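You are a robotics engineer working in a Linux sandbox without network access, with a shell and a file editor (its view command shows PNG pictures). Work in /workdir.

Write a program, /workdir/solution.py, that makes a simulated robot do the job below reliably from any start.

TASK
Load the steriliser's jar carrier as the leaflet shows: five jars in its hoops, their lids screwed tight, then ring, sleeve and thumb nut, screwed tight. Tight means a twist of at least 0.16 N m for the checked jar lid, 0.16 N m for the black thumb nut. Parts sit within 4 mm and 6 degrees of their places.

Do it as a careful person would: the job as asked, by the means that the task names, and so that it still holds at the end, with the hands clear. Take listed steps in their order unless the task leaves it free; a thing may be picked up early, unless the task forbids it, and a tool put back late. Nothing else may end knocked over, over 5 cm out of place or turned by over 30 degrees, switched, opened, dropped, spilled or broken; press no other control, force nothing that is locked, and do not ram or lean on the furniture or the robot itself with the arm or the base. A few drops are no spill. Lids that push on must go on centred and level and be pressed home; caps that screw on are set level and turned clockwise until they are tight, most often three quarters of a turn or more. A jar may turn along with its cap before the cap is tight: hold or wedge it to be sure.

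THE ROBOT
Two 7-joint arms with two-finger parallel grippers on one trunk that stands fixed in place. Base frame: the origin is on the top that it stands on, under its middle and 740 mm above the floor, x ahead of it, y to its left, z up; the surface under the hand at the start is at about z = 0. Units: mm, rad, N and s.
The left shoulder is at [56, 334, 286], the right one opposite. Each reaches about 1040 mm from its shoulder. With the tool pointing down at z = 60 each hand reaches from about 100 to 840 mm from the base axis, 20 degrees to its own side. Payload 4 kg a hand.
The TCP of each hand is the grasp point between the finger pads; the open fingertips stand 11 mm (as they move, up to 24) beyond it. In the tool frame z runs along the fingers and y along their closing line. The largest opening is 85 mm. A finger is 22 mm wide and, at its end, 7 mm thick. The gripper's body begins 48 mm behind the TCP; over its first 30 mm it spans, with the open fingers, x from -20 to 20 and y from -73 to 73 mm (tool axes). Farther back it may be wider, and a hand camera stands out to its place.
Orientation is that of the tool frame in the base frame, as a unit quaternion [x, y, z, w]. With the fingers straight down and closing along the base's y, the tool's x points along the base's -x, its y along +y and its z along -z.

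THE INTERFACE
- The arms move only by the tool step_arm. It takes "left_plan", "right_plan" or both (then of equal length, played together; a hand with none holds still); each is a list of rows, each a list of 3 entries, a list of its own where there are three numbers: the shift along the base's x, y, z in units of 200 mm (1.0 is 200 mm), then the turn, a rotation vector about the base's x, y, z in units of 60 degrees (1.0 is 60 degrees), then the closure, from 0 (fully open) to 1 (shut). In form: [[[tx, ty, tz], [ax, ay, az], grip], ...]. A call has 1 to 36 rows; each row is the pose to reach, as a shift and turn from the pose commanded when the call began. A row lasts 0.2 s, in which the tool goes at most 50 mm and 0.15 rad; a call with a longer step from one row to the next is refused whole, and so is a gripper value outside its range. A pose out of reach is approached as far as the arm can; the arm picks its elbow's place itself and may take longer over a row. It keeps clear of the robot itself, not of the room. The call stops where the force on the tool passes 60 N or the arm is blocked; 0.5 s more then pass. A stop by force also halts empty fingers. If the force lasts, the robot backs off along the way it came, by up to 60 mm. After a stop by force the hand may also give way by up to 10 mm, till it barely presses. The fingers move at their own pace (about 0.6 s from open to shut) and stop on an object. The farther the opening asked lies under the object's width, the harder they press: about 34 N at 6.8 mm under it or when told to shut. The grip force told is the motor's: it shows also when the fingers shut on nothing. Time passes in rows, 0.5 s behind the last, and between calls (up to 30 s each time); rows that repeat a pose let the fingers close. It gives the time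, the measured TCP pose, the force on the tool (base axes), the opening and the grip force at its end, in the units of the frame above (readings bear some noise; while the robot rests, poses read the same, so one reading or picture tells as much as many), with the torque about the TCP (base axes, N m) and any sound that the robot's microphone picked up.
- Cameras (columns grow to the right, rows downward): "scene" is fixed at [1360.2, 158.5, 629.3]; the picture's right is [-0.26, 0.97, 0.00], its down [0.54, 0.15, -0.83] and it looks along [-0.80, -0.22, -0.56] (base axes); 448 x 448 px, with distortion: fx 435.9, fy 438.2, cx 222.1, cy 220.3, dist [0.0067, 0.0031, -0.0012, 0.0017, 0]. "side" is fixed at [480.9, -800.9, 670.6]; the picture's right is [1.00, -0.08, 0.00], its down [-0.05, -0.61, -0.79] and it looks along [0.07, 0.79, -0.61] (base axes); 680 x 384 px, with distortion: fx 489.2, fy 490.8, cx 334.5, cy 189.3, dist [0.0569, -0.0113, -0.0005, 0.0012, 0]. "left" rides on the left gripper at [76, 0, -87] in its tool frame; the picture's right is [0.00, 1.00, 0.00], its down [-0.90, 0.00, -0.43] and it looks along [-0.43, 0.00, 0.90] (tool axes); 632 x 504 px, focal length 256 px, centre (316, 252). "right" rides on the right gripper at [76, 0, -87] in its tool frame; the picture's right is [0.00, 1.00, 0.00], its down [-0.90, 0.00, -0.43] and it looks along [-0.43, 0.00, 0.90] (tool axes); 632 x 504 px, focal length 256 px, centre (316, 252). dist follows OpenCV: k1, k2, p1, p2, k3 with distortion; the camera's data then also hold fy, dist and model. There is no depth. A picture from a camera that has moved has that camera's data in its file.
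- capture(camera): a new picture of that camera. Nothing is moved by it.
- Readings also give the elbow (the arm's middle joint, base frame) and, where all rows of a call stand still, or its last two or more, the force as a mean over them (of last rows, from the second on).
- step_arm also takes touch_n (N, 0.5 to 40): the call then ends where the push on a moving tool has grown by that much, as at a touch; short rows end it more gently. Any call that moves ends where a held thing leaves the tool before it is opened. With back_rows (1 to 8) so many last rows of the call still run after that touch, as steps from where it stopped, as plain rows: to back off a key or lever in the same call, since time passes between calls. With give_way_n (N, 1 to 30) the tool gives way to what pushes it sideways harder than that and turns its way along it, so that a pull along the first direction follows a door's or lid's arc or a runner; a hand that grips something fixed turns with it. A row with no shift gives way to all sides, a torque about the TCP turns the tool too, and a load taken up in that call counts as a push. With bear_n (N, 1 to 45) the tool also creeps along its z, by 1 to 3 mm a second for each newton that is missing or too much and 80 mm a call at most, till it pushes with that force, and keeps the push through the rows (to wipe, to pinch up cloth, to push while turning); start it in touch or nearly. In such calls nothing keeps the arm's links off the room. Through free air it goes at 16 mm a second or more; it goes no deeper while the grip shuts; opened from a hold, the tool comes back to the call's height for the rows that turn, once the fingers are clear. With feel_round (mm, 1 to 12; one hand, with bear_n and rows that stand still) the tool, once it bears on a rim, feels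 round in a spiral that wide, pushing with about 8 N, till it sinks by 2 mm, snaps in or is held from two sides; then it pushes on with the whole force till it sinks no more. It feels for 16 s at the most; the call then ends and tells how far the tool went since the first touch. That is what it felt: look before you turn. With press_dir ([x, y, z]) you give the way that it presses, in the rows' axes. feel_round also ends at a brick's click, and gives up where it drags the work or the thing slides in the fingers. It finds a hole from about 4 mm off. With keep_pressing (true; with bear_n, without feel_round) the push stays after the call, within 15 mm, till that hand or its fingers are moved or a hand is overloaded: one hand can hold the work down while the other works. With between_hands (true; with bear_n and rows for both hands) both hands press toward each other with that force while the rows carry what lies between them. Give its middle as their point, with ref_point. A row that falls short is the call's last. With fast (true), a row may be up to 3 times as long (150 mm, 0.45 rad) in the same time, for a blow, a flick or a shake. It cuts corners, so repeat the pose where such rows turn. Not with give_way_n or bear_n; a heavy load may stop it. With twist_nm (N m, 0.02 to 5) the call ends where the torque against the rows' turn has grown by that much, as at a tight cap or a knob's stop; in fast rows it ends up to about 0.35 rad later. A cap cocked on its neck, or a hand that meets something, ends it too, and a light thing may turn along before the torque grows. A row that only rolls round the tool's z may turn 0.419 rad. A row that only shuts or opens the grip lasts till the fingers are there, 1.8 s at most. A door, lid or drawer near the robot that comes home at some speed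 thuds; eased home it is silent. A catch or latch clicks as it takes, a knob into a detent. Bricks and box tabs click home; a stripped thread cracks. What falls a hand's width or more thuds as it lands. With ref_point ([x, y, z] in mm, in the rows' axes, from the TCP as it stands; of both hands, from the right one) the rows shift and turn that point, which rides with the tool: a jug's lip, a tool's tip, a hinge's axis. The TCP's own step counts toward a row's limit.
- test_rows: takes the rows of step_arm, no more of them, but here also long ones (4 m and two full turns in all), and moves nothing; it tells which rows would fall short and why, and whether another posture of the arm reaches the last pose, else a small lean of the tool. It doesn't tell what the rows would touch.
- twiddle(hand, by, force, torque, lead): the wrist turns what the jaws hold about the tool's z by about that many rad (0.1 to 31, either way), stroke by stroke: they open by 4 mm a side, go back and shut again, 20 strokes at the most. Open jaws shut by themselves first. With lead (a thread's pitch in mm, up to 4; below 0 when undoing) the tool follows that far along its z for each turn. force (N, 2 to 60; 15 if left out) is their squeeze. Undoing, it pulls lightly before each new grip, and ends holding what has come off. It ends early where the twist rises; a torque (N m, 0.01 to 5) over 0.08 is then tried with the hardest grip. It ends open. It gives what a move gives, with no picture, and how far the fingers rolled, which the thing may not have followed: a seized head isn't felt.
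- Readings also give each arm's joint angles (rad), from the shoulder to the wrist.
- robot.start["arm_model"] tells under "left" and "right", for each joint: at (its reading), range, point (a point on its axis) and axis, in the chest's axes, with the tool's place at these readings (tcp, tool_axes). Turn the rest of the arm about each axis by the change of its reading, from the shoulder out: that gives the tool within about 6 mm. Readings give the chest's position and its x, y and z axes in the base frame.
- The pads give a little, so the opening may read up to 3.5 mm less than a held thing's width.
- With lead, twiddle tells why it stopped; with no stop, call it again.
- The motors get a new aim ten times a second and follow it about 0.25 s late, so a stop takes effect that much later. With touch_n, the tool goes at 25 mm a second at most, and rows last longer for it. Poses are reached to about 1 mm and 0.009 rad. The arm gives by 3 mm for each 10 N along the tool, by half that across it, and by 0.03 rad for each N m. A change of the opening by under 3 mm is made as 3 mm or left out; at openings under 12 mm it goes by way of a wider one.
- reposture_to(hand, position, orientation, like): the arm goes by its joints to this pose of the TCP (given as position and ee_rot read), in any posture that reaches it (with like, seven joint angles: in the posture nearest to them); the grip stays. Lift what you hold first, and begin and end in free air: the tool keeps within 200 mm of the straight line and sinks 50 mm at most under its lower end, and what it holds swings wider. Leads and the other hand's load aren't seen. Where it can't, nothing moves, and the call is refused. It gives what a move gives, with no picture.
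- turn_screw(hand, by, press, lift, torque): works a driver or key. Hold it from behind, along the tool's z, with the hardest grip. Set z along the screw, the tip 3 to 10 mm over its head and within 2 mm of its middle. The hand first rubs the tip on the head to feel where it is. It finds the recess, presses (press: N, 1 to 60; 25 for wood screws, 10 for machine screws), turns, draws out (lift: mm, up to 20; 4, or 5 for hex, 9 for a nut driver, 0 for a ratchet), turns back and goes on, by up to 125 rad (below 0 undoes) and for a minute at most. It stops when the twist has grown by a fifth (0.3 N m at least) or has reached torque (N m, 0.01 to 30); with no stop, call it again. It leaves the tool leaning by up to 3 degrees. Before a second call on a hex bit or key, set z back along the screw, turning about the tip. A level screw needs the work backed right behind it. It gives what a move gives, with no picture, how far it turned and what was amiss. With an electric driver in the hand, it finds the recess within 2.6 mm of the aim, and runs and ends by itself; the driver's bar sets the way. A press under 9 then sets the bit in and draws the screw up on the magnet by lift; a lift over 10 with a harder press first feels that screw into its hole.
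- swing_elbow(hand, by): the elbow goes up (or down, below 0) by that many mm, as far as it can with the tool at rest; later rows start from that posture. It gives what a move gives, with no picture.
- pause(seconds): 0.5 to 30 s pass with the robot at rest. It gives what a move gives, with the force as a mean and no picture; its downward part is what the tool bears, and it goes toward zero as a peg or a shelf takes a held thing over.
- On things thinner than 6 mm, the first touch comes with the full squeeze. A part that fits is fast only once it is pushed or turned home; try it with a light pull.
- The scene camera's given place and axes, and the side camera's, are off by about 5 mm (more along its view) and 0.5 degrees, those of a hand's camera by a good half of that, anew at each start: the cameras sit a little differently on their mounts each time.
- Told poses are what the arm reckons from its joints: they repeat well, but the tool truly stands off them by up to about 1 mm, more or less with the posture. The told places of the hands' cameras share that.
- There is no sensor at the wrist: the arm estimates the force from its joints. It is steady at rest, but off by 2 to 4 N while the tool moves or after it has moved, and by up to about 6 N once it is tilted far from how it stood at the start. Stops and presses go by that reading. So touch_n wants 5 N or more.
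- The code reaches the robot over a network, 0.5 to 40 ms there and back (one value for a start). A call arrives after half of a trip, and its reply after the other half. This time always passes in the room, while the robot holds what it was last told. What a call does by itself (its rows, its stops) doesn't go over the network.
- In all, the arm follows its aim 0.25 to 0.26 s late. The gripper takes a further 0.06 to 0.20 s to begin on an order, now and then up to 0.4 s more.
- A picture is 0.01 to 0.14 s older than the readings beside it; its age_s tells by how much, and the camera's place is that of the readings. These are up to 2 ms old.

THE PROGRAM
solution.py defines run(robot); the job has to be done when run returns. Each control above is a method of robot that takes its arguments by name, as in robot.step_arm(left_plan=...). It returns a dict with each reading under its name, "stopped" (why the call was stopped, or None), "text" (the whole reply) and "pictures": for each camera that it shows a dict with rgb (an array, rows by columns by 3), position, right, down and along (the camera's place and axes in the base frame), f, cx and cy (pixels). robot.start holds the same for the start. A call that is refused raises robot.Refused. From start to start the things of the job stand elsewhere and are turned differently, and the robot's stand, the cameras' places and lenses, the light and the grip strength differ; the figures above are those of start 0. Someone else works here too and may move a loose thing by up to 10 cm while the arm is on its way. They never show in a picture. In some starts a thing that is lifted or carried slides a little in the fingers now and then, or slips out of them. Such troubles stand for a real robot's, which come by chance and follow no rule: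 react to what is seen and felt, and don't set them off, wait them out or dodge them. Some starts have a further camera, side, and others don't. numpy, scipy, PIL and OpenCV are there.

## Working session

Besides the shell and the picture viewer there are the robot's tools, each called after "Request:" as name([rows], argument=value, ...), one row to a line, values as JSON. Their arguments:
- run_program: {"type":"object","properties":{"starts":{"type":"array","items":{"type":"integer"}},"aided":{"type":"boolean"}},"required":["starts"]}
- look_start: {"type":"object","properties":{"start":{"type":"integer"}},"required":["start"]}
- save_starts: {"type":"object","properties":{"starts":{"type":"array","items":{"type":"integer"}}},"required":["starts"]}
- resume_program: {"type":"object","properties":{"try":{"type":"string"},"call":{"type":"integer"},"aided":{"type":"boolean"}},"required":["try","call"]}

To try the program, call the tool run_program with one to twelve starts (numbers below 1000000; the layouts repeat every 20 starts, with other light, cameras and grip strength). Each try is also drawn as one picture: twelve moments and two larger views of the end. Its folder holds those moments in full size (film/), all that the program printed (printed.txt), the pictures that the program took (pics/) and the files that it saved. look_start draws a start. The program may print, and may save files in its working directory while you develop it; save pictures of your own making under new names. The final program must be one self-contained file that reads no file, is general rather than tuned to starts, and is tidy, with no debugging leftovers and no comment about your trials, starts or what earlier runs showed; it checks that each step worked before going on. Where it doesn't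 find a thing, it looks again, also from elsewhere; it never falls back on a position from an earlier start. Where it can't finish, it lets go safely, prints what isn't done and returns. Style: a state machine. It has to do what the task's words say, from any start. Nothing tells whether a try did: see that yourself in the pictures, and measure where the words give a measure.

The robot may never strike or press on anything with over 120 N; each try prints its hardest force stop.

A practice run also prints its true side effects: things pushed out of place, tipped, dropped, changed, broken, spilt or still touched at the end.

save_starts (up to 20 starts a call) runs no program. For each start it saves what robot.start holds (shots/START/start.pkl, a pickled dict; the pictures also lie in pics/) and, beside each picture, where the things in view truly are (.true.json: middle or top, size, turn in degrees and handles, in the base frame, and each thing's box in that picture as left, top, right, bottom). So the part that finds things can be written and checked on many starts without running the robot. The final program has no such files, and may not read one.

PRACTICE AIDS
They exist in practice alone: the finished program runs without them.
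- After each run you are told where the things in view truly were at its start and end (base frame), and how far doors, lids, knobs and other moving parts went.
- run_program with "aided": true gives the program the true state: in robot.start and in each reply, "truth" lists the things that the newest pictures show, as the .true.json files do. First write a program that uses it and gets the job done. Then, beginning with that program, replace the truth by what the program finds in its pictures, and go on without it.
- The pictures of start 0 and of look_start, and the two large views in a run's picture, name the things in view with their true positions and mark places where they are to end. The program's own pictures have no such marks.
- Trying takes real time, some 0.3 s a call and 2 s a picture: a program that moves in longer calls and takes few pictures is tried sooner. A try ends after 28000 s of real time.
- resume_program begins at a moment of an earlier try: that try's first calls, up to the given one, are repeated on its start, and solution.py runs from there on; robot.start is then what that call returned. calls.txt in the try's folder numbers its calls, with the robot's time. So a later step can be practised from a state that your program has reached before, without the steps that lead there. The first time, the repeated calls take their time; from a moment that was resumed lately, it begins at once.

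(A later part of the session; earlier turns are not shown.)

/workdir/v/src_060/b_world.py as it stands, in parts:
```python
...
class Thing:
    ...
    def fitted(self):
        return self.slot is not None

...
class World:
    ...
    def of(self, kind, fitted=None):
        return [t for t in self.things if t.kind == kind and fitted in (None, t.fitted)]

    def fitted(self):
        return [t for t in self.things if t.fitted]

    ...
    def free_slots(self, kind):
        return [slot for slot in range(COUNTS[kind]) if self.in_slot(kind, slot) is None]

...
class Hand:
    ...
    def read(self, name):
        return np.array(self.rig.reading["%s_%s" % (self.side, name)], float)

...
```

```bash
cd /workdir && cat dev/final.sh && wc -l src/* && cat src/f_job.py
```

```text
#!/bin/bash
cd /workdir; cat src/*.py > solution.py; python3 -c "import ast;ast.parse(open('/workdir/solution.py').read())"; awk 'length>120' solution.py; wc -l solution.py; md5sum solution.py
   171 src/a_geom.py
   624 src/b_world.py
   208 src/c_view.py
   620 src/d_find.py
   376 src/e_plan.py
   542 src/f_job.py
  2541 total


# ---------------------------------------------------------------- the job, as a state machine

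# Places over the table from which each hand's camera looks round: x, y, and its heading and pitch in degrees.
LOOKOUTS = {"right": [(430, -330, 180, 8), (590, -260, 40, 10), (470, -90, 100, 0)],
            "left": [(430, 260, 170, 8), (620, 260, -40, 12), (560, 90, -90, 0)]}
LOOKOUT_HEIGHT, INSPECTION_HEIGHT = 320.0, 215.0
# How far above its seat a part may seem to stop and yet be in its place: at once, and after it was eased in.
LEEWAY = {"jar": (13, 13), "lid": (1.3, 4), "ring": (13, 13), "sleeve": (13, 13), "nut": (4.5, 6)}
LID_TWIST, SURE_LID_TWIST, MOST_LID_TWIST, NUT_TWIST = 0.18, 0.3, 0.5, 0.25
MOST_TROUBLES, MOST_SEARCHES, MOST_TRANSFERS = 30, 4, 70


class Job:
    """Each state is a method that does one step, checks it and returns the next state."""

    def __init__(self, robot):
        self.world = World()
        self.rig = Rig(robot, self.world)
        self.planner = Planner(self.rig)
        self.hand = self.rig.hands[1]
        self.inspector = self.transfer = self.gripped = self.clamp = self.thing = self.doubt = None
        self.calibrated = self.shifted = False
        self.troubles = self.searches = self.transfers = 0
        self.random = np.random.default_rng(0)

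    def run(self):
        state = self.start
        while state is not None:
            try:
                state = state()
            except Exception as trouble:
                print("%s: %s" % (state.__name__, trouble))
                self.troubles += 1
                self.planner.vary()
                state = self.recover if self.troubles < MOST_TROUBLES else self.leave

    # ------------------------------------------------------------ moves that several states share

    def use(self, hand):
        """Has the other arm get out of this hand's way; if it is hemmed in, this one makes room for it first."""
        try:
            hand.other.park()
        except Trouble:
            hand.park()
            hand.other.park()
        self.hand = hand

    def views_of(self, place, height):
        """Two pictures of a place from above, taken side by side."""
        hand, options = self.hand, []
        self.use(hand)
        out = np.cross(at_height(place, 0) - at_height(hand.chain.shoulder, 0), UP)
        for pitch in 0, 0.3, -0.4, 0.6, 0.85:
            for yaw in np.radians(np.arange(0, 360, 20)):
                R = rot(unit(out) * pitch) @ tool(yaw)
                middle = at_height(place, 0) + R[:, 2] * height / R[2, 2] - 25 * R[:, 0]
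                poses = sorted(((middle + side * R[:, 1], R) for side in (-42, 42)),
                               key=lambda pose: norm(pose[0] - hand.pose[0]))
                if room(self.world, poses, hand.opening).min() > 12:
                    options.append((hand.posture_for(poses)[1] + self.planner.variety * self.random.random(), poses))
            cost, poses = min(options, key=lambda option: option[0], default=(math.inf, None))
            if cost < math.inf:
                hand.go(poses)
                first = hand.look()
                hand.line(*poses[1])
                return [first, hand.look()]
        raise Trouble("the %s hand cannot get a view of (%.0f, %.0f)" % (hand.side, *place[:2]))

    def hover_over(self, thing, sweep):
        """Brings an empty hand above a fitted part; gives the height at which it can grip that and turn it by sweep."""
        (level, overlap, _), opening = GRIPS[thing.kind], thing.grip_width + 12
        top, low = thing.top[2] + fingertip(opening) + 12, thing.foot[2] + level - overlap + fingertip(thing.grip_width)
        skip = [t for t in self.world.fitted() if t.slot == thing.slot and gap(t.centre, thing.centre) < 10]
        skip += ["carrier"] * (ENTRIES[thing.kind] == POST_TOP)
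        options = []
        for hand in self.hand, self.hand.other:
            for yaw in np.radians(np.arange(0, 360, 10)):
                poses = [(at_height(thing.centre, z), tool(yaw + turn))
                         for z, turn in ((top, 0), (low, 0), (low, sweep / 2), (low, sweep))]
                free = room(self.world, poses, opening, skip).min()
                if free > 2:
                    options.append((hand.posture_for(poses)[1] + 0.4 * max(12 - free, 0), poses))
            cost, poses = min(options, key=lambda option: option[0], default=(math.inf, None))
            if cost < math.inf:
                self.use(hand)
                hand.set_opening(opening)
                hand.go(poses)
                return low
        raise Trouble("no hand can reach the fitted %s" % thing.kind)

    def take_hold(self, thing, sweep):
        """Grips a fitted part from above so that it can be turned by sweep."""
        low = self.hover_over(thing, sweep)
        self.hand.reach((at_height(thing.centre, low), self.hand.aim[1]))
        self.hand.grip(thing)

    def is_cocked(self, lid, sweep):
        """Looks from close by whether a lid lies askew on its jar; if so, it counts as loose again."""
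        self.hover_over(lid, sweep)
        found, value = measure_fitted(self.world, lid, [self.hand.look()], AXES[:2] * 0.15)
        if value < 0.4:
            self.world.things.remove(lid)
            raise Trouble("a lid is no longer where it was")
        if found.tilt > 0.14:
            lid.adopt(found)
            lid.slot = None
            self.hand.let_go()
        return not lid.fitted

    def is_down(self, thing, opening, allowed):
        """Feels with the fingertips whether the top of a screwed part is as low as it should be."""
        hand, down = self.hand, SCREWED_DOWN[thing.kind] + thing.height + fingertip(opening)
        above = at_height(thing.centre, down + SEATS[thing.kind] - SCREWED_DOWN[thing.kind] + 7)
        hand.line(above, twist_nm=2)
        hand.set_opening(opening)
        hand.line(at_height(above, down - 6), pace=3, touch_n=6)
        height = hand.pose[0][2] - down
        hand.line(above, twist_nm=2)
        if height < -1.3:
            raise Trouble("the fingertips do not find the %s" % thing.kind)
        return height < allowed

    # ------------------------------------------------------------ finding things

    def start(self):
        for hand in self.rig.hands:
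            hand.line(at_height(hand.pose[0], max(hand.pose[0][2], LOOKOUT_HEIGHT)))
        return self.survey

    def survey(self):
        """Looks over the whole table with both hands' cameras and finds everything anew."""
        world, views = self.world, []
        if self.doubt is not None:
            views += self.views_of(self.doubt, INSPECTION_HEIGHT + 25)
        for hand in self.hand, self.hand.other:
            self.use(hand)
            for x, y, yaw, pitch in LOOKOUTS[hand.side]:
                shift = self.random.uniform(-1, 1, 3) * min(self.searches + self.troubles, 2)
                pose = (vec(x + 30 * shift[0], y + 30 * shift[1], LOOKOUT_HEIGHT),
                        tool(math.radians(yaw + 15 * shift[2]), math.radians(pitch)))
                if hand.posture_for([pose])[0] is not None:
                    hand.go([pose])
                    views.append(hand.look())
        locate_carrier(world, views)
        if self.calibrated:
            views += self.look_into_carrier()
        else:
            self.calibrate(views)
        find_parts(world, views)
        self.doubt = None
        self.searches += 1
        return self.choose

    def calibrate(self, views):
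        """Corrects both cameras' mounts on the carrier's plate, and finds the board and the leaflet."""
        world = self.world
        own = {hand: [view for view in views if view.mount is hand.mount] for hand in self.rig.hands}
        find_furniture(world, views)
        for hand in self.hand, self.hand.other:
            self.use(hand)
            out = bearing(world.carrier.centre - hand.chain.shoulder)
            for turn, back in (60, 20), (180, -10), (300, 50):
                yaw = out + math.radians(turn)
                pose = at_height(world.carrier.centre - back * heading(yaw), INSPECTION_HEIGHT), tool(yaw)
                if room(world, [pose], hand.opening)[0] > 12 and hand.posture_for([pose])[0] is not None:
                    hand.go([pose])
                    own[hand].append(hand.look())
            track_carrier(world, own[hand][-2:])
            world.move_carrier(calibrate(own[hand], world.carrier))
        find_furniture(world, views)
        self.calibrated = True

    def look_into_carrier(self):
        """Measures the carrier and all that is in it with the working hand's camera."""
        self.inspector = None
        views = self.views_of(self.world.carrier.centre, INSPECTION_HEIGHT)
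        track_carrier(self.world, views)
        read_carrier(self.world, views)
        self.inspector = self.hand
        return views

    def inspect(self):
        self.look_into_carrier()
        return self.choose

    # ------------------------------------------------------------ what comes next

    def choose(self):
        world = self.world
        for thing in world.fitted():
            self.thing, step = thing, None
            if thing.kind == "lid" and not thing.screwed:
                step = self.screw_lid
            elif thing.kind == "lid" and not thing.tight and not world.free_slots("lid"):
                step = self.hold_jar
            elif thing.kind == "ring" and abs(world.ring_turn(thing)) > 0.045 and not world.of("sleeve", True):
                step = self.turn_ring
            elif thing.kind == "nut" and not thing.tight:
                step = self.screw_nut
            if step is not None:
                return step if self.inspector else self.inspect
        kind = next((kind for kind in COUNTS if world.free_slots(kind)), None)
        if kind is None:
            return self.leave if self.inspector else self.inspect
        if len(world.things) < sum(COUNTS.values()) and self.searches < 2:
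            return self.survey
        self.transfer = self.planner.plan(world.of(kind, False))
        if self.transfer is None:
            return self.survey if self.searches < MOST_SEARCHES else self.leave
        self.use(self.transfer.hand)
        if self.transfer.goal.fitted and self.inspector is not self.hand:
            return self.inspect
        self.transfers += 1
        return self.fetch if self.transfers < MOST_TRANSFERS else self.leave

    # ------------------------------------------------------------ taking, carrying and setting down

    def fetch(self):
        """Looks at the part from close by, and takes it."""
        world, hand, transfer = self.world, self.hand, self.transfer
        thing = self.thing = transfer.thing
        others, views = [t for t in world.things if t is not thing], []
        hand.set_opening(GRIPS[thing.kind][2])
        hand.travel(transfer.posture)
        for pose in looking_poses(transfer.pose, transfer.side):
            if views:
                hand.line(*pose)
            views.append(hand.look())
            found = search_parts(world, thing.kind, views, 1, others, thing)
            if not found or not all(plain_in(view, found[0], others) for view in views):
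                world.things.remove(thing)
                raise Trouble("the %s is no longer where it was" % thing.kind)
        found = found[0]
        if found.look == "lying sleeve" and found.axis @ thing.axis < 0:
            found.axis = -found.axis
        R = swing(thing.axis, found.axis) @ transfer.pose[1]
        as_planned = angle_between(thing.axis, found.axis) < (0.07 if transfer.goal.fitted else 0.5)
        thing.adopt(found)
        pose = grasp_pose(world, thing, R) if as_planned else None
        if pose is None or Carry(hand, thing, transfer.goal).onward(pose, thing.held_from(pose)) is None:
            self.planner.vary()
            return self.choose
        hand.line(pose[0] - 26 * R[:, 2], R)
        hand.reach(pose)
        hand.grip(thing)
        hand.take(thing)
        self.gripped = hand.held, hand.look() if transfer.goal.fitted else None
        return self.carry

    def carry(self):
        goal = self.transfer.goal
        self.carry_to(goal)
        return self.insert if goal.fitted else self.topple if goal.leaning else self.set_down

    def carry_to(self, goal, clearance=CLEARANCE):
        hand = self.hand
        path = Carry(hand, hand.load, goal, clearance).onward(hand.aim, hand.held)
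        if path is None:
            raise Trouble("there is no way to carry the %s" % goal.kind)
        hand.trace(path)

    def check_load(self, view):
        """Measures how the part lies in the fingers now."""
        hand = self.hand
        hand.held, value = measure_held(*self.gripped, view)
        carried = hand.carried
        if value < 0.1 or not hand.grips(carried):
            raise Trouble("the %s is not seen in the fingers" % carried.kind)
        if carried.kind == "ring":
            carried.spin = spokes_turn(carried, [(view, view.clear)])
            hand.held = carried.held_from(hand.pose)
        return carried

    def carrier_is_there(self, view):
        """Whether the carrier still stands under the held part; if it is seen to have moved, it is found anew."""
        world, hand, before = self.world, self.hand, self.world.carrier
        if carrier_shows(world, [view], [hand.carried]):
            return True
        hand.line(hand.aim[0] + UP * 60)
        views = [hand.look()]
        locate_carrier(world, views, [hand.carried])
        track_carrier(world, views, [hand.carried])
        if gap(world.carrier.centre, before.centre) > 3 or abs(world.carrier.yaw - before.yaw) > 0.04:
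            return False
        world.move_carrier(before)
        return True

    def ease_in(self, goal, z):
        """Gets the held part off a rim by a light push, or else by feeling round; tells whether it is down at last.

        A lid that leans a little counts as down: it may have taken hold of its jar, and would lift that.
        """
        hand, (at_once, at_last) = self.hand, LEEWAY[goal.kind]
        for means in {"dwell": 7}, {"dwell": 2, "feel_round": 4}:
            if hand.pose[0][2] > z + at_once:
                hand.push(**means)
            if hand.pose[0][2] > z + at_once:
                hand.lower(z - 9)
        if goal.kind == "lid":
            hand.held = measure_held(*self.gripped, hand.look())[0]
        return hand.carried.tilt < 0.25 and -7 < hand.carried.foot[2] - goal.foot[2] < at_last

    def set_down(self):
        """Lowers the part until the table or the board bears it, and lets go."""
        hand, thing = self.hand, self.hand.load
        drop = hand.carried.shell()[:, 2].min() - self.world.floor(hand.carried.centre)
        hand.lower(hand.aim[0][2] - drop - 18)
        carried = hand.carried
        thing.adopt(carried if carried.lying else carried.levelled(self.world.floor(carried.centre)))
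        hand.let_go()
        return self.choose

    def topple(self):
        """Lets a part that is nearly turned over fall on its foot, and has it looked for anew."""
        self.world.things.remove(self.hand.load)
        self.doubt, self.searches = self.hand.carried.centre, 1
        self.hand.let_go()
        return self.survey

    def insert(self):
        """Sets the part in its hoop, on its jar or on the post."""
        hand, thing, goal, view = self.hand, self.hand.load, self.transfer.goal, self.hand.look()
        carried = self.check_load(view)
        if not self.carrier_is_there(view):
            self.transfer.goal = self.world.seat(thing.kind, goal.slot)
            return self.carry
        if carried.tilt > 0.12 or thing.kind in SCREWED_DOWN and hand.held is not self.gripped[0]:
            raise Trouble("the %s has shifted in the fingers" % thing.kind)
        R = swing(carried.axis, UP) @ hand.pose[1]
        if thing.kind == "ring":
            R = rot(-self.world.ring_turn(carried) * UP) @ R
        p = goal.centre - R @ hand.held.centre
        above = at_height(p, max(hand.aim[0][2], p[2] + ENTRIES[thing.kind] + 7 - goal.foot[2]))
        hand.line(above, R)
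        hand.lower(p[2] - 9)
        plainly = -3 < hand.pose[0][2] - p[2] < LEEWAY[thing.kind][0]
        if not plainly and not self.ease_in(goal, p[2]):
            hand.line(at_height(hand.aim[0], above[2]), twist_nm=2)
            raise Trouble("the %s does not go down in its place" % thing.kind)
        thing.adopt(goal)
        thing.slot, hand.load, self.searches = goal.slot, None, 1
        if thing.kind in SCREWED_DOWN and plainly:
            return self.screw_lid if thing.kind == "lid" else self.screw_nut
        hand.let_go()
        return self.inspect

    # ------------------------------------------------------------ screwing

    def screw_lid(self):
        """Turns the lid down in strokes, with a light push, until the jar turns along."""
        lid = self.thing
        if not self.hand.grips(lid):
            if self.is_cocked(lid, -STROKE):
                return self.choose
            self.take_hold(lid, -STROKE)
        hand = self.hand
        yaw, level = bearing(-hand.aim[1][:, 0]), SEATS["lid"] + 2 + fingertip(lid.grip_width)
        for stroke in range(4):
            z = level - min(0.9 * stroke, SEATS["lid"] - SCREWED_DOWN["lid"])
            if stroke or abs(hand.pose[0][2] - z) > 3:
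                hand.set_opening(lid.grip_width + 8)
                hand.line(at_height(lid.centre, z), tool(bearing(-hand.aim[1][:, 0])), twist_nm=2)
                hand.line(R=tool(yaw), turn=0.4)
                hand.grip(lid)
            hand.line(at_height(lid.centre, z - 3), twist_nm=2)
            hand.line(at_height(lid.centre, z - 3.9), tool(yaw - STROKE), twist_nm=0.6)
        hand.set_opening(lid.grip_width + 8)
        lid.screwed = self.is_down(lid, 32, 1.7)
        if not lid.screwed:
            return self.back_off
        lid.centre[2] = SCREWED_DOWN["lid"] + lid.height / 2
        return self.inspect

    def back_off(self):
        """Turns a lid or the nut that has not gone down backwards a little, so that its thread can take anew."""
        thing = self.thing
        if thing.kind == "lid" and self.is_cocked(thing, STROKE):
            return self.choose
        self.take_hold(thing, STROKE)
        self.hand.line(R=rot(STROKE * UP) @ self.hand.aim[1], twist_nm=1)
        self.hand.let_go()
        self.transfers += 4
        return self.inspect if self.transfers < MOST_TRANSFERS else self.leave

    def hold_jar(self):
        """Measures a lid with one hand's camera, and takes hold of its jar from the side with the other hand."""
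        lid = self.thing
        clamp = self.clamp = self.planner.clamp(lid)
        if clamp is None:
            return self.shift_carrier
        self.use(clamp.holder)
        for self.hand, posture in zip((clamp.holder, clamp.turner), clamp.postures):
            self.hand.set_opening(CLAMP_OPENING)
            self.hand.travel(posture)
        views = [self.hand.look()]
        self.hand.line(*looking_poses(clamp.turning(lid), clamp.side)[1])
        found, value = measure_fitted(self.world, lid, views + [self.hand.look()])
        if value < 0.35 or gap(found.centre, lid.centre) > 7:
            raise Trouble("a lid is no longer where it was")
        jar = self.world.in_slot("jar", lid.slot)
        lid.centre[:2] = jar.centre[:2] = found.centre[:2]
        clamp.holder.line(*clamp.holding(lid, RETREAT - 8))
        clamp.holder.reach(clamp.holding(lid))
        clamp.holder.grip(jar)
        return self.tighten_lid

    def shift_carrier(self):
        """Draws the carrier a little by its post, once at most, where there is no room for the hands at a jar."""
        world = self.world
        place = None if self.shifted else self.planner.roomier_place(self.thing)
        if place is None:
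            raise Trouble("the hands cannot get at a jar and its lid together")
        self.take_hold(Thing("post", at_height(world.carrier.centre, POST_TOP - SIZES["post"][1] / 2)), 0)
        self.shifted = True
        self.hand.line(at_height(place, self.hand.aim[0][2]), pace=4, twist_nm=2)
        world.move_carrier(Flat(*self.hand.pose[0][:2], world.carrier.yaw))
        self.hand.let_go()
        return self.inspect

    def tighten_lid(self):
        """Turns the lid of the held jar in short strokes, until it has stood firm through several in a row.

        The arms feel a twist only roughly, so a stroke that is barely firm counts for less.
        """
        lid, clamp, firm = self.thing, self.clamp, 0
        holder, turner = clamp.holder, clamp.turner
        turner.line(*clamp.turning(lid, 0, 22))
        turner.reach(clamp.turning(lid))
        for _ in range(int(1.3 / clamp.sweep) + 4):
            turner.line(*clamp.turning(lid, clamp.sweep), twist_nm=MOST_LID_TWIST)
            turner.grip(lid)
            stroke = [clamp.turning(lid, angle) for angle in np.arange(-clamp.sweep, clamp.sweep, 0.05)[::-1]]
            stopped = turner.trace(stroke, twist_nm=MOST_LID_TWIST)
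            loaded = clamp.twist(lid)
            turner.set_opening(CLAMP_OPENING - 3)
            twist = MOST_LID_TWIST if stopped else loaded - clamp.twist(lid)
            firm = firm + min(twist / SURE_LID_TWIST, 1) if twist > LID_TWIST else 0
            if firm >= max(2, 0.29 / clamp.sweep):
                lid.twist = twist
                break
        else:
            lid.screwed = False
            raise Trouble("a lid does not get tight")
        turner.let_go(CLAMP_RETREAT)
        holder.set_opening(CLAMP_OPENING)
        holder.let_go()
        self.use(holder)
        holder.park()
        return self.choose if any(not lid.tight for lid in self.world.of("lid")) else self.inspect

    def turn_ring(self):
        """Turns the ring on the post until its spokes point at the lids."""
        ring = self.thing
        turn = -self.world.ring_turn(ring)
        self.take_hold(ring, turn)
        self.hand.line(R=rot(turn * UP) @ self.hand.aim[1], turn=0.05, twist_nm=1)
        self.hand.let_go()
        self.transfers += 1
        return self.inspect if self.transfers < MOST_TRANSFERS else self.leave

    def screw_nut(self):
        """Runs the nut down the post until the twist rises, and tries that once more."""
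        nut = self.thing
        if not self.hand.grips(nut):
            self.take_hold(nut, -STROKE)
        hand, stops = self.hand, 0
        for _ in range(8):
            reply = self.rig.call("twiddle", hand=hand.side, by=20, lead=1.5, torque=NUT_TWIST, force=15)
            hand.aim, hand.asked = hand.pose, hand.opening
            stops = stops + 1 if "torque asked for" in (reply["stopped"] or "") else 0
            if stops == 2:
                break
        else:
            raise Trouble("the nut does not get tight")
        if not self.is_down(nut, 19, 3):
            return self.back_off
        nut.centre[2], nut.twist = SCREWED_DOWN["nut"] + nut.height / 2, NUT_TWIST
        hand.let_go()
        return self.inspect

    # ------------------------------------------------------------ when something went wrong, and at the end

    def recover(self):
        """Puts down what the hand still holds, draws back, and has everything looked at again."""
        hand = self.hand
        self.doubt = None if self.world.board is None else hand.pose[0] + 20 * hand.pose[1][:, 2]
        self.draw_back()
        self.searches = min(self.searches, 1)
        return self.survey

    def draw_back(self):
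        """Frees both hands and takes them out from between the things."""
        for hand in self.hand, self.hand.other:
            hand.aim = hand.pose
            if hand.still_holds():
                self.put_down()
            if hand.load is not None:
                self.world.things.remove(hand.load)
                hand.load = None
            if room(self.world, [hand.pose], hand.opening)[0] < 25:
                hand.let_go()

    def put_down(self):
        """Sets the held part down where it was taken from, or else on another free place."""
        hand, thing = self.hand, self.hand.load
        spots = self.planner.spots(thing)
        if thing.tilt < 0.07:
            spots.insert(0, thing.foot)
        elif not hand.carried.tilt < 0.3 and self.world.relief(hand.carried.centre, 45, [thing]) <= BOARD_TOP:
            spots = []
        for spot in spots:
            try:
                self.carry_to(Thing(thing.kind, spot + UP * (thing.height / 2 + 12)), CLEARANCE + 12)
                break
            except Trouble:
                if not hand.still_holds():
                    break
        if hand.still_holds():
            self.set_down()
        self.doubt = hand.pose[0]

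    def leave(self):
        """Takes both hands clear, and tells what is not done."""
        try:
            self.draw_back()
            self.use(self.hand.other)
            self.hand.park()
        except Exception as trouble:
            print("leave: %s" % trouble)
        screwed = [t for t in self.world.fitted() if t.kind in SCREWED_DOWN]
        left = ["%d %s not fitted" % (len(self.world.free_slots(kind)), kind)
                for kind in COUNTS if self.world.free_slots(kind)]
        left += ["%s not tight" % t.kind for t in screwed if not t.tight]
        twists = ", ".join("%s %.2f" % (t.kind, t.twist) for t in screwed)
        print("Not done: " + ", ".join(left) if left else "The carrier is loaded. Twists in N m: " + twists)
        return None


def run(robot):
    Job(robot).run()
```

```bash
cd /workdir && ls runs | tail -5 && ls runs/061* | head -20 && cat dev/stage2.py
```

```text
061_start318
061_start325
061_start329
061_start332
061_start341
runs/061_start121:
calls.txt
film
film.png
log.txt
pics
printed.txt
rec.json
solution.py
state_119.pkl
state_139.pkl
state_184.pkl
state_209.pkl
state_246.pkl
state_252.pkl
state_296.pkl
state_309.pkl
state_317.pkl
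state_33.pkl
state_344.pkl

# practice only: each lid is first aimed off its jar's middle
_insert=Job.insert; _DONE=set()
def insert(self):
    goal=self.transfer.goal
    if goal.kind=='lid' and goal.slot not in _DONE:
        _DONE.add(goal.slot)
        rg=np.random.default_rng(int(abs(self.world.carrier.centre[0]*1000))+len(_REC))
        off=rg.uniform(1.5,3.5)*heading(rg.uniform(0,6.3)); goal.centre=goal.centre+off
        LOG('STAGED off',_f(off[:2]))
    return _insert(self)
Job.insert=insert
Job.hold_jar=lambda self:self.leave
```

```bash
cd /workdir && for s in 303 121; do echo == $s; grep -n -E "STATE|STAGED|state|does not" runs/061_start$s/log.txt | cut -c1-150 | tail -45; cat runs/061_start$s/printed.txt | tail -8 | cut -c1-200; done
```

```text
== 303
1604: 1657 STATE choose 
1605: 1659 STATE fetch right lid at (713.7, -9.0, 17.2), tilted 0 deg -> lid at (506.6, -161.6, 17.2), tilted 0 deg slot None lean 15
1617: 1674 STATE carry 
1619: 1679 STATE set_down 
1623: 1683 STATE choose 
1624: 1684 STATE fetch right lid at (506.9, -161.8, 17.2), tilted 0 deg -> lid at (459.2, 69.9, 85.5), tilted 0 deg slot 2 lean 0
1636: 1696 STATE carry 
1638: 1703 STAGED off [-0.8 1.3]
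1639: 1703 STATE insert 
1654: 1769 STATE inspect 
1674: 1774 STATE choose 
1675: 1774 STATE screw_lid 
1710: 1849 STATE inspect 
1730: 1855 STATE choose 
1733: 1861 STATE fetch left lid at (751.2, 74.4, 17.2), tilted 0 deg -> lid at (686.4, 40.9, 17.2), tilted 0 deg slot None lean 15
1744: 1872 STATE carry 
1746: 1875 STATE set_down 
1750: 1879 STATE choose 
1751: 1880 STATE inspect 
1771: 1886 STATE choose 
1772: 1886 STATE fetch left lid at (685.9, 40.7, 17.2), tilted 0 deg -> lid at (535.5, 80.8, 85.5), tilted 0 deg slot 1 lean 0
1785: 1898 STATE carry 
1787: 1902 STAGED off [2.5 0.8]
1788: 1902 STATE insert 
1808: 1955 STATE inspect 
1828: 1960 STATE choose 
1829: 1960 STATE survey 
1965: 2010 STATE choose 
1966: 2010 STATE screw_lid 
2002: 2091 STATE inspect 
2021: 2095 STATE choose 
2024: 2100 STATE fetch left lid at (829.1, 138.0, 17.2), tilted 0 deg -> lid at (651.3, 62.6, 17.2), tilted 0 deg slot None lean 15
2036: 2112 STATE carry 
2038: 2116 STATE set_down 
2042: 2120 STATE choose 
2043: 2121 STATE inspect 
2063: 2127 STATE choose 
2064: 2127 STATE fetch left lid at (651.8, 62.7, 17.2), tilted 0 deg -> lid at (568.4, 11.0, 85.5), tilted 0 deg slot 0 lean 0
2076: 2140 STATE carry 
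2078: 2144 STAGED off [-1.0 1.3]
2079: 2144 STATE insert 
2090: 2149 STATE screw_lid 
2117: 2207 STATE inspect 
2137: 2211 STATE choose 
2138: 2211 STATE leave 
insert: the lid does not go down in its place
Not done: 1 ring not fitted, 1 sleeve not fitted, 1 nut not fitted, lid not tight, lid not tight, lid not tight, lid not tight, lid not tight
== 121
435:  631 STATE inspect 
455:  637 STATE choose 
456:  637 STATE screw_lid 
492:  753 STATE inspect 
511:  759 STATE choose 
514:  769 STATE inspect 
533:  777 STATE choose 
534:  779 STATE fetch left lid at (752.9, 424.0, 5.2), tilted 0 deg -> lid at (565.8, 117.0, 85.5), tilted 0 deg slot 1 lean 0
547:  798 STATE carry 
549:  806 STAGED off [-2.0 -0.8]
550:  806 STATE insert 
561:  817 STATE screw_lid 
588:  920 STATE inspect 
608:  927 STATE choose 
609:  927 STATE fetch left lid at (762.5, 22.1, 17.2), tilted 0 deg -> lid at (541.9, -124.3, 17.2), tilted 0 deg slot None lean 15
621:  947 STATE carry 
623:  954 STATE set_down 
627:  961 STATE choose 
631:  969 STATE inspect 
651:  981 STATE choose 
652:  981 STATE fetch right lid at (542.0, -124.2, 17.2), tilted 0 deg -> lid at (489.5, 107.1, 85.5), tilted 0 deg slot 2 lean 0
665: 1002 STATE carry 
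667: 1011 STAGED off [0.7 -2.4]
668: 1011 STATE insert 
683: 1098 STATE inspect 
703: 1105 STATE choose 
704: 1105 STATE screw_lid 
739: 1206 STATE inspect 
758: 1212 STATE choose 
761: 1218 STATE fetch left lid at (857.4, 78.3, 13.9), tilted 20 deg -> lid at (683.1, 328.4, 17.2), tilted 0 deg slot None lean 45
773: 1240 STATE carry 
775: 1249 STATE set_down 
779: 1257 STATE choose 
780: 1257 STATE inspect 
801: 1268 STATE choose 
802: 1269 STATE fetch left lid at (683.3, 328.7, 17.2), tilted 0 deg -> lid at (600.4, 49.0, 85.5), tilted 0 deg slot 0 lean 0
815: 1288 STATE carry 
817: 1296 STAGED off [0.0 -2.8]
818: 1296 STATE insert 
838: 1347 STATE inspect 
858: 1354 STATE choose 
859: 1354 STATE screw_lid 
895: 1451 STATE inspect 
915: 1457 STATE choose 
916: 1457 STATE leave 
Not done: 1 ring not fitted, 1 sleeve not fitted, 1 nut not fitted, lid not tight, lid not tight, lid not tight, lid not tight, lid not tight
```

```bash
cd /workdir && for d in runs/061_*; do echo -n "$d: "; grep -E "STATE" $d/log.txt | awk '{print $3}' | tail -6 | tr '\n' ' '; echo; done
```

```text
runs/061_start121: inspect choose screw_lid inspect choose leave 
runs/061_start200: fetch carry insert inspect choose leave 
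runs/061_start230: fetch carry insert inspect choose leave 
runs/061_start303: carry insert screw_lid inspect choose leave 
runs/061_start304: fetch carry insert inspect choose leave 
runs/061_start311: fetch carry insert inspect choose leave 
runs/061_start316: fetch carry insert inspect choose leave 
runs/061_start318: inspect choose screw_lid inspect choose leave 
runs/061_start325: carry insert screw_lid inspect choose leave 
runs/061_start329: fetch carry insert inspect choose leave 
runs/061_start332: carry insert screw_lid inspect choose leave 
runs/061_start341: fetch carry insert inspect choose leave 
```

```bash
cd /workdir && grep -n "def of\|def fitted\|def free_slots" -A4 src/b_world.py && python3 - <<'E'
p='src/f_job.py'; s=open(p).read()
a='''        world = self.world
        for thing in world.fitted():
            self.thing, step = thing, None
'''
b='''        world = self.world
        all_screwed = not world.free_slots("lid") and all(lid.screwed for lid in world.of("lid", True))
        for thing in world.fitted():
            self.thing, step = thing, None
'''
assert s.count(a)==1; s=s.replace(a,b)
a='''not thing.tight and not world.free_slots("lid"):'''
assert s.count(a)==1; s=s.replace(a,'''not thing.tight and all_screwed:''')
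open(p,'w').write(s)
E
bash dev/final.sh; python3 dev/undef.py solution.py; diff v/solution_060.py solution.py; cp solution.py v/solution_062.py; rm -rf v/src_062; cp -r src v/src_062
```

```text
42:    def fitted(self):
43-        return self.slot is not None
44-
45-    @property
46-    def tight(self):
--
155:    def of(self, kind, fitted=None):
156-        return [t for t in self.things if t.kind == kind and fitted in (None, t.fitted)]
157-
158:    def fitted(self):
159-        return [t for t in self.things if t.fitted]
160-
161-    def in_slot(self, kind, slot):
162-        return next((t for t in self.of(kind) if t.slot == slot), None)
--
164:    def free_slots(self, kind):
165-        return [slot for slot in range(COUNTS[kind]) if self.in_slot(kind, slot) is None]
166-
167-    def hoop(self, slot):
168-        return self.carrier.centre + HOOP_CIRCLE * heading(self.carrier.yaw + slot * FIFTH)
2542 solution.py
49873da480426e073910a3c184000b96  solution.py
UNDEFINED self in top
unused local outer hand_spheres
unused local inner hand_spheres
unused local elbow link_spheres
unused local wrist link_spheres
unused local foot link_spheres
unused local turn between
unused local grip trace
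unused local p trace
unused local R trace
unused local level route
unused local path pieces
unused local y beside_fingers
unused local tip beside_fingers
unused local centre beside
unused local axis beside
unused local radius beside
unused local half beside
unused local holes misses
unused local lens in_sight
unused local sights likeliest
unused local axes stray_lid
unused local shell path
unused local ways clamp
unused local crossed clamp
unused local slant clamp
unused local shoulder laying
unused local yaw hover_over
unused globals {'Outline', 'run'}
unused attrs set()
undefined attrs set()
2190a2191
>         all_screwed = not world.free_slots("lid") and all(lid.screwed for lid in world.of("lid", True))
2195c2196
<             elif thing.kind == "lid" and not thing.tight and not world.free_slots("lid"):
---
>             elif thing.kind == "lid" and not thing.tight and all_screwed:
2290c2291,2294
<         """Gets the held part off a rim by a light push, or else by feeling round; tells whether it is down at last."""
---
>         """Gets the held part off a rim by a light push, or else by feeling round; tells whether it is down at last.
> 
>         A lid that leans a little counts as down: it may have taken hold of its jar, and would lift that.
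>         """
2299c2303
<         return hand.carried.tilt < 0.1 and -7 < hand.carried.foot[2] - goal.foot[2] < at_last
---
>         return hand.carried.tilt < 0.25 and -7 < hand.carried.foot[2] - goal.foot[2] < at_last
```

```bash
cd /workdir && python3 dev/undef.py v/solution_060.py | head -2; grep -n "def top" -B2 -A5 solution.py; python3 -c "
import importlib.util,sys
s=importlib.util.spec_from_file_location('s','solution.py');m=importlib.util.module_from_spec(s);s.loader.exec_module(m);print('ok')"
```

```text
UNDEFINED self in top
unused local outer hand_spheres
253-
254-    @property
255:    def top(self):
256-        return self.centre + self.axis * self.height / 2
257-
258-    @property
259-    def foot(self):
260-        return self.centre - self.axis * self.height / 2
--
2313-        return self.choose
2314-
2315:    def topple(self):
2316-        """Lets a part that is nearly turned over fall on its foot, and has it looked for anew."""
2317-        self.world.things.remove(self.hand.load)
2318-        self.doubt, self.searches = self.hand.carried.centre, 1
2319-        self.hand.let_go()
2320-        return self.survey
ok
```

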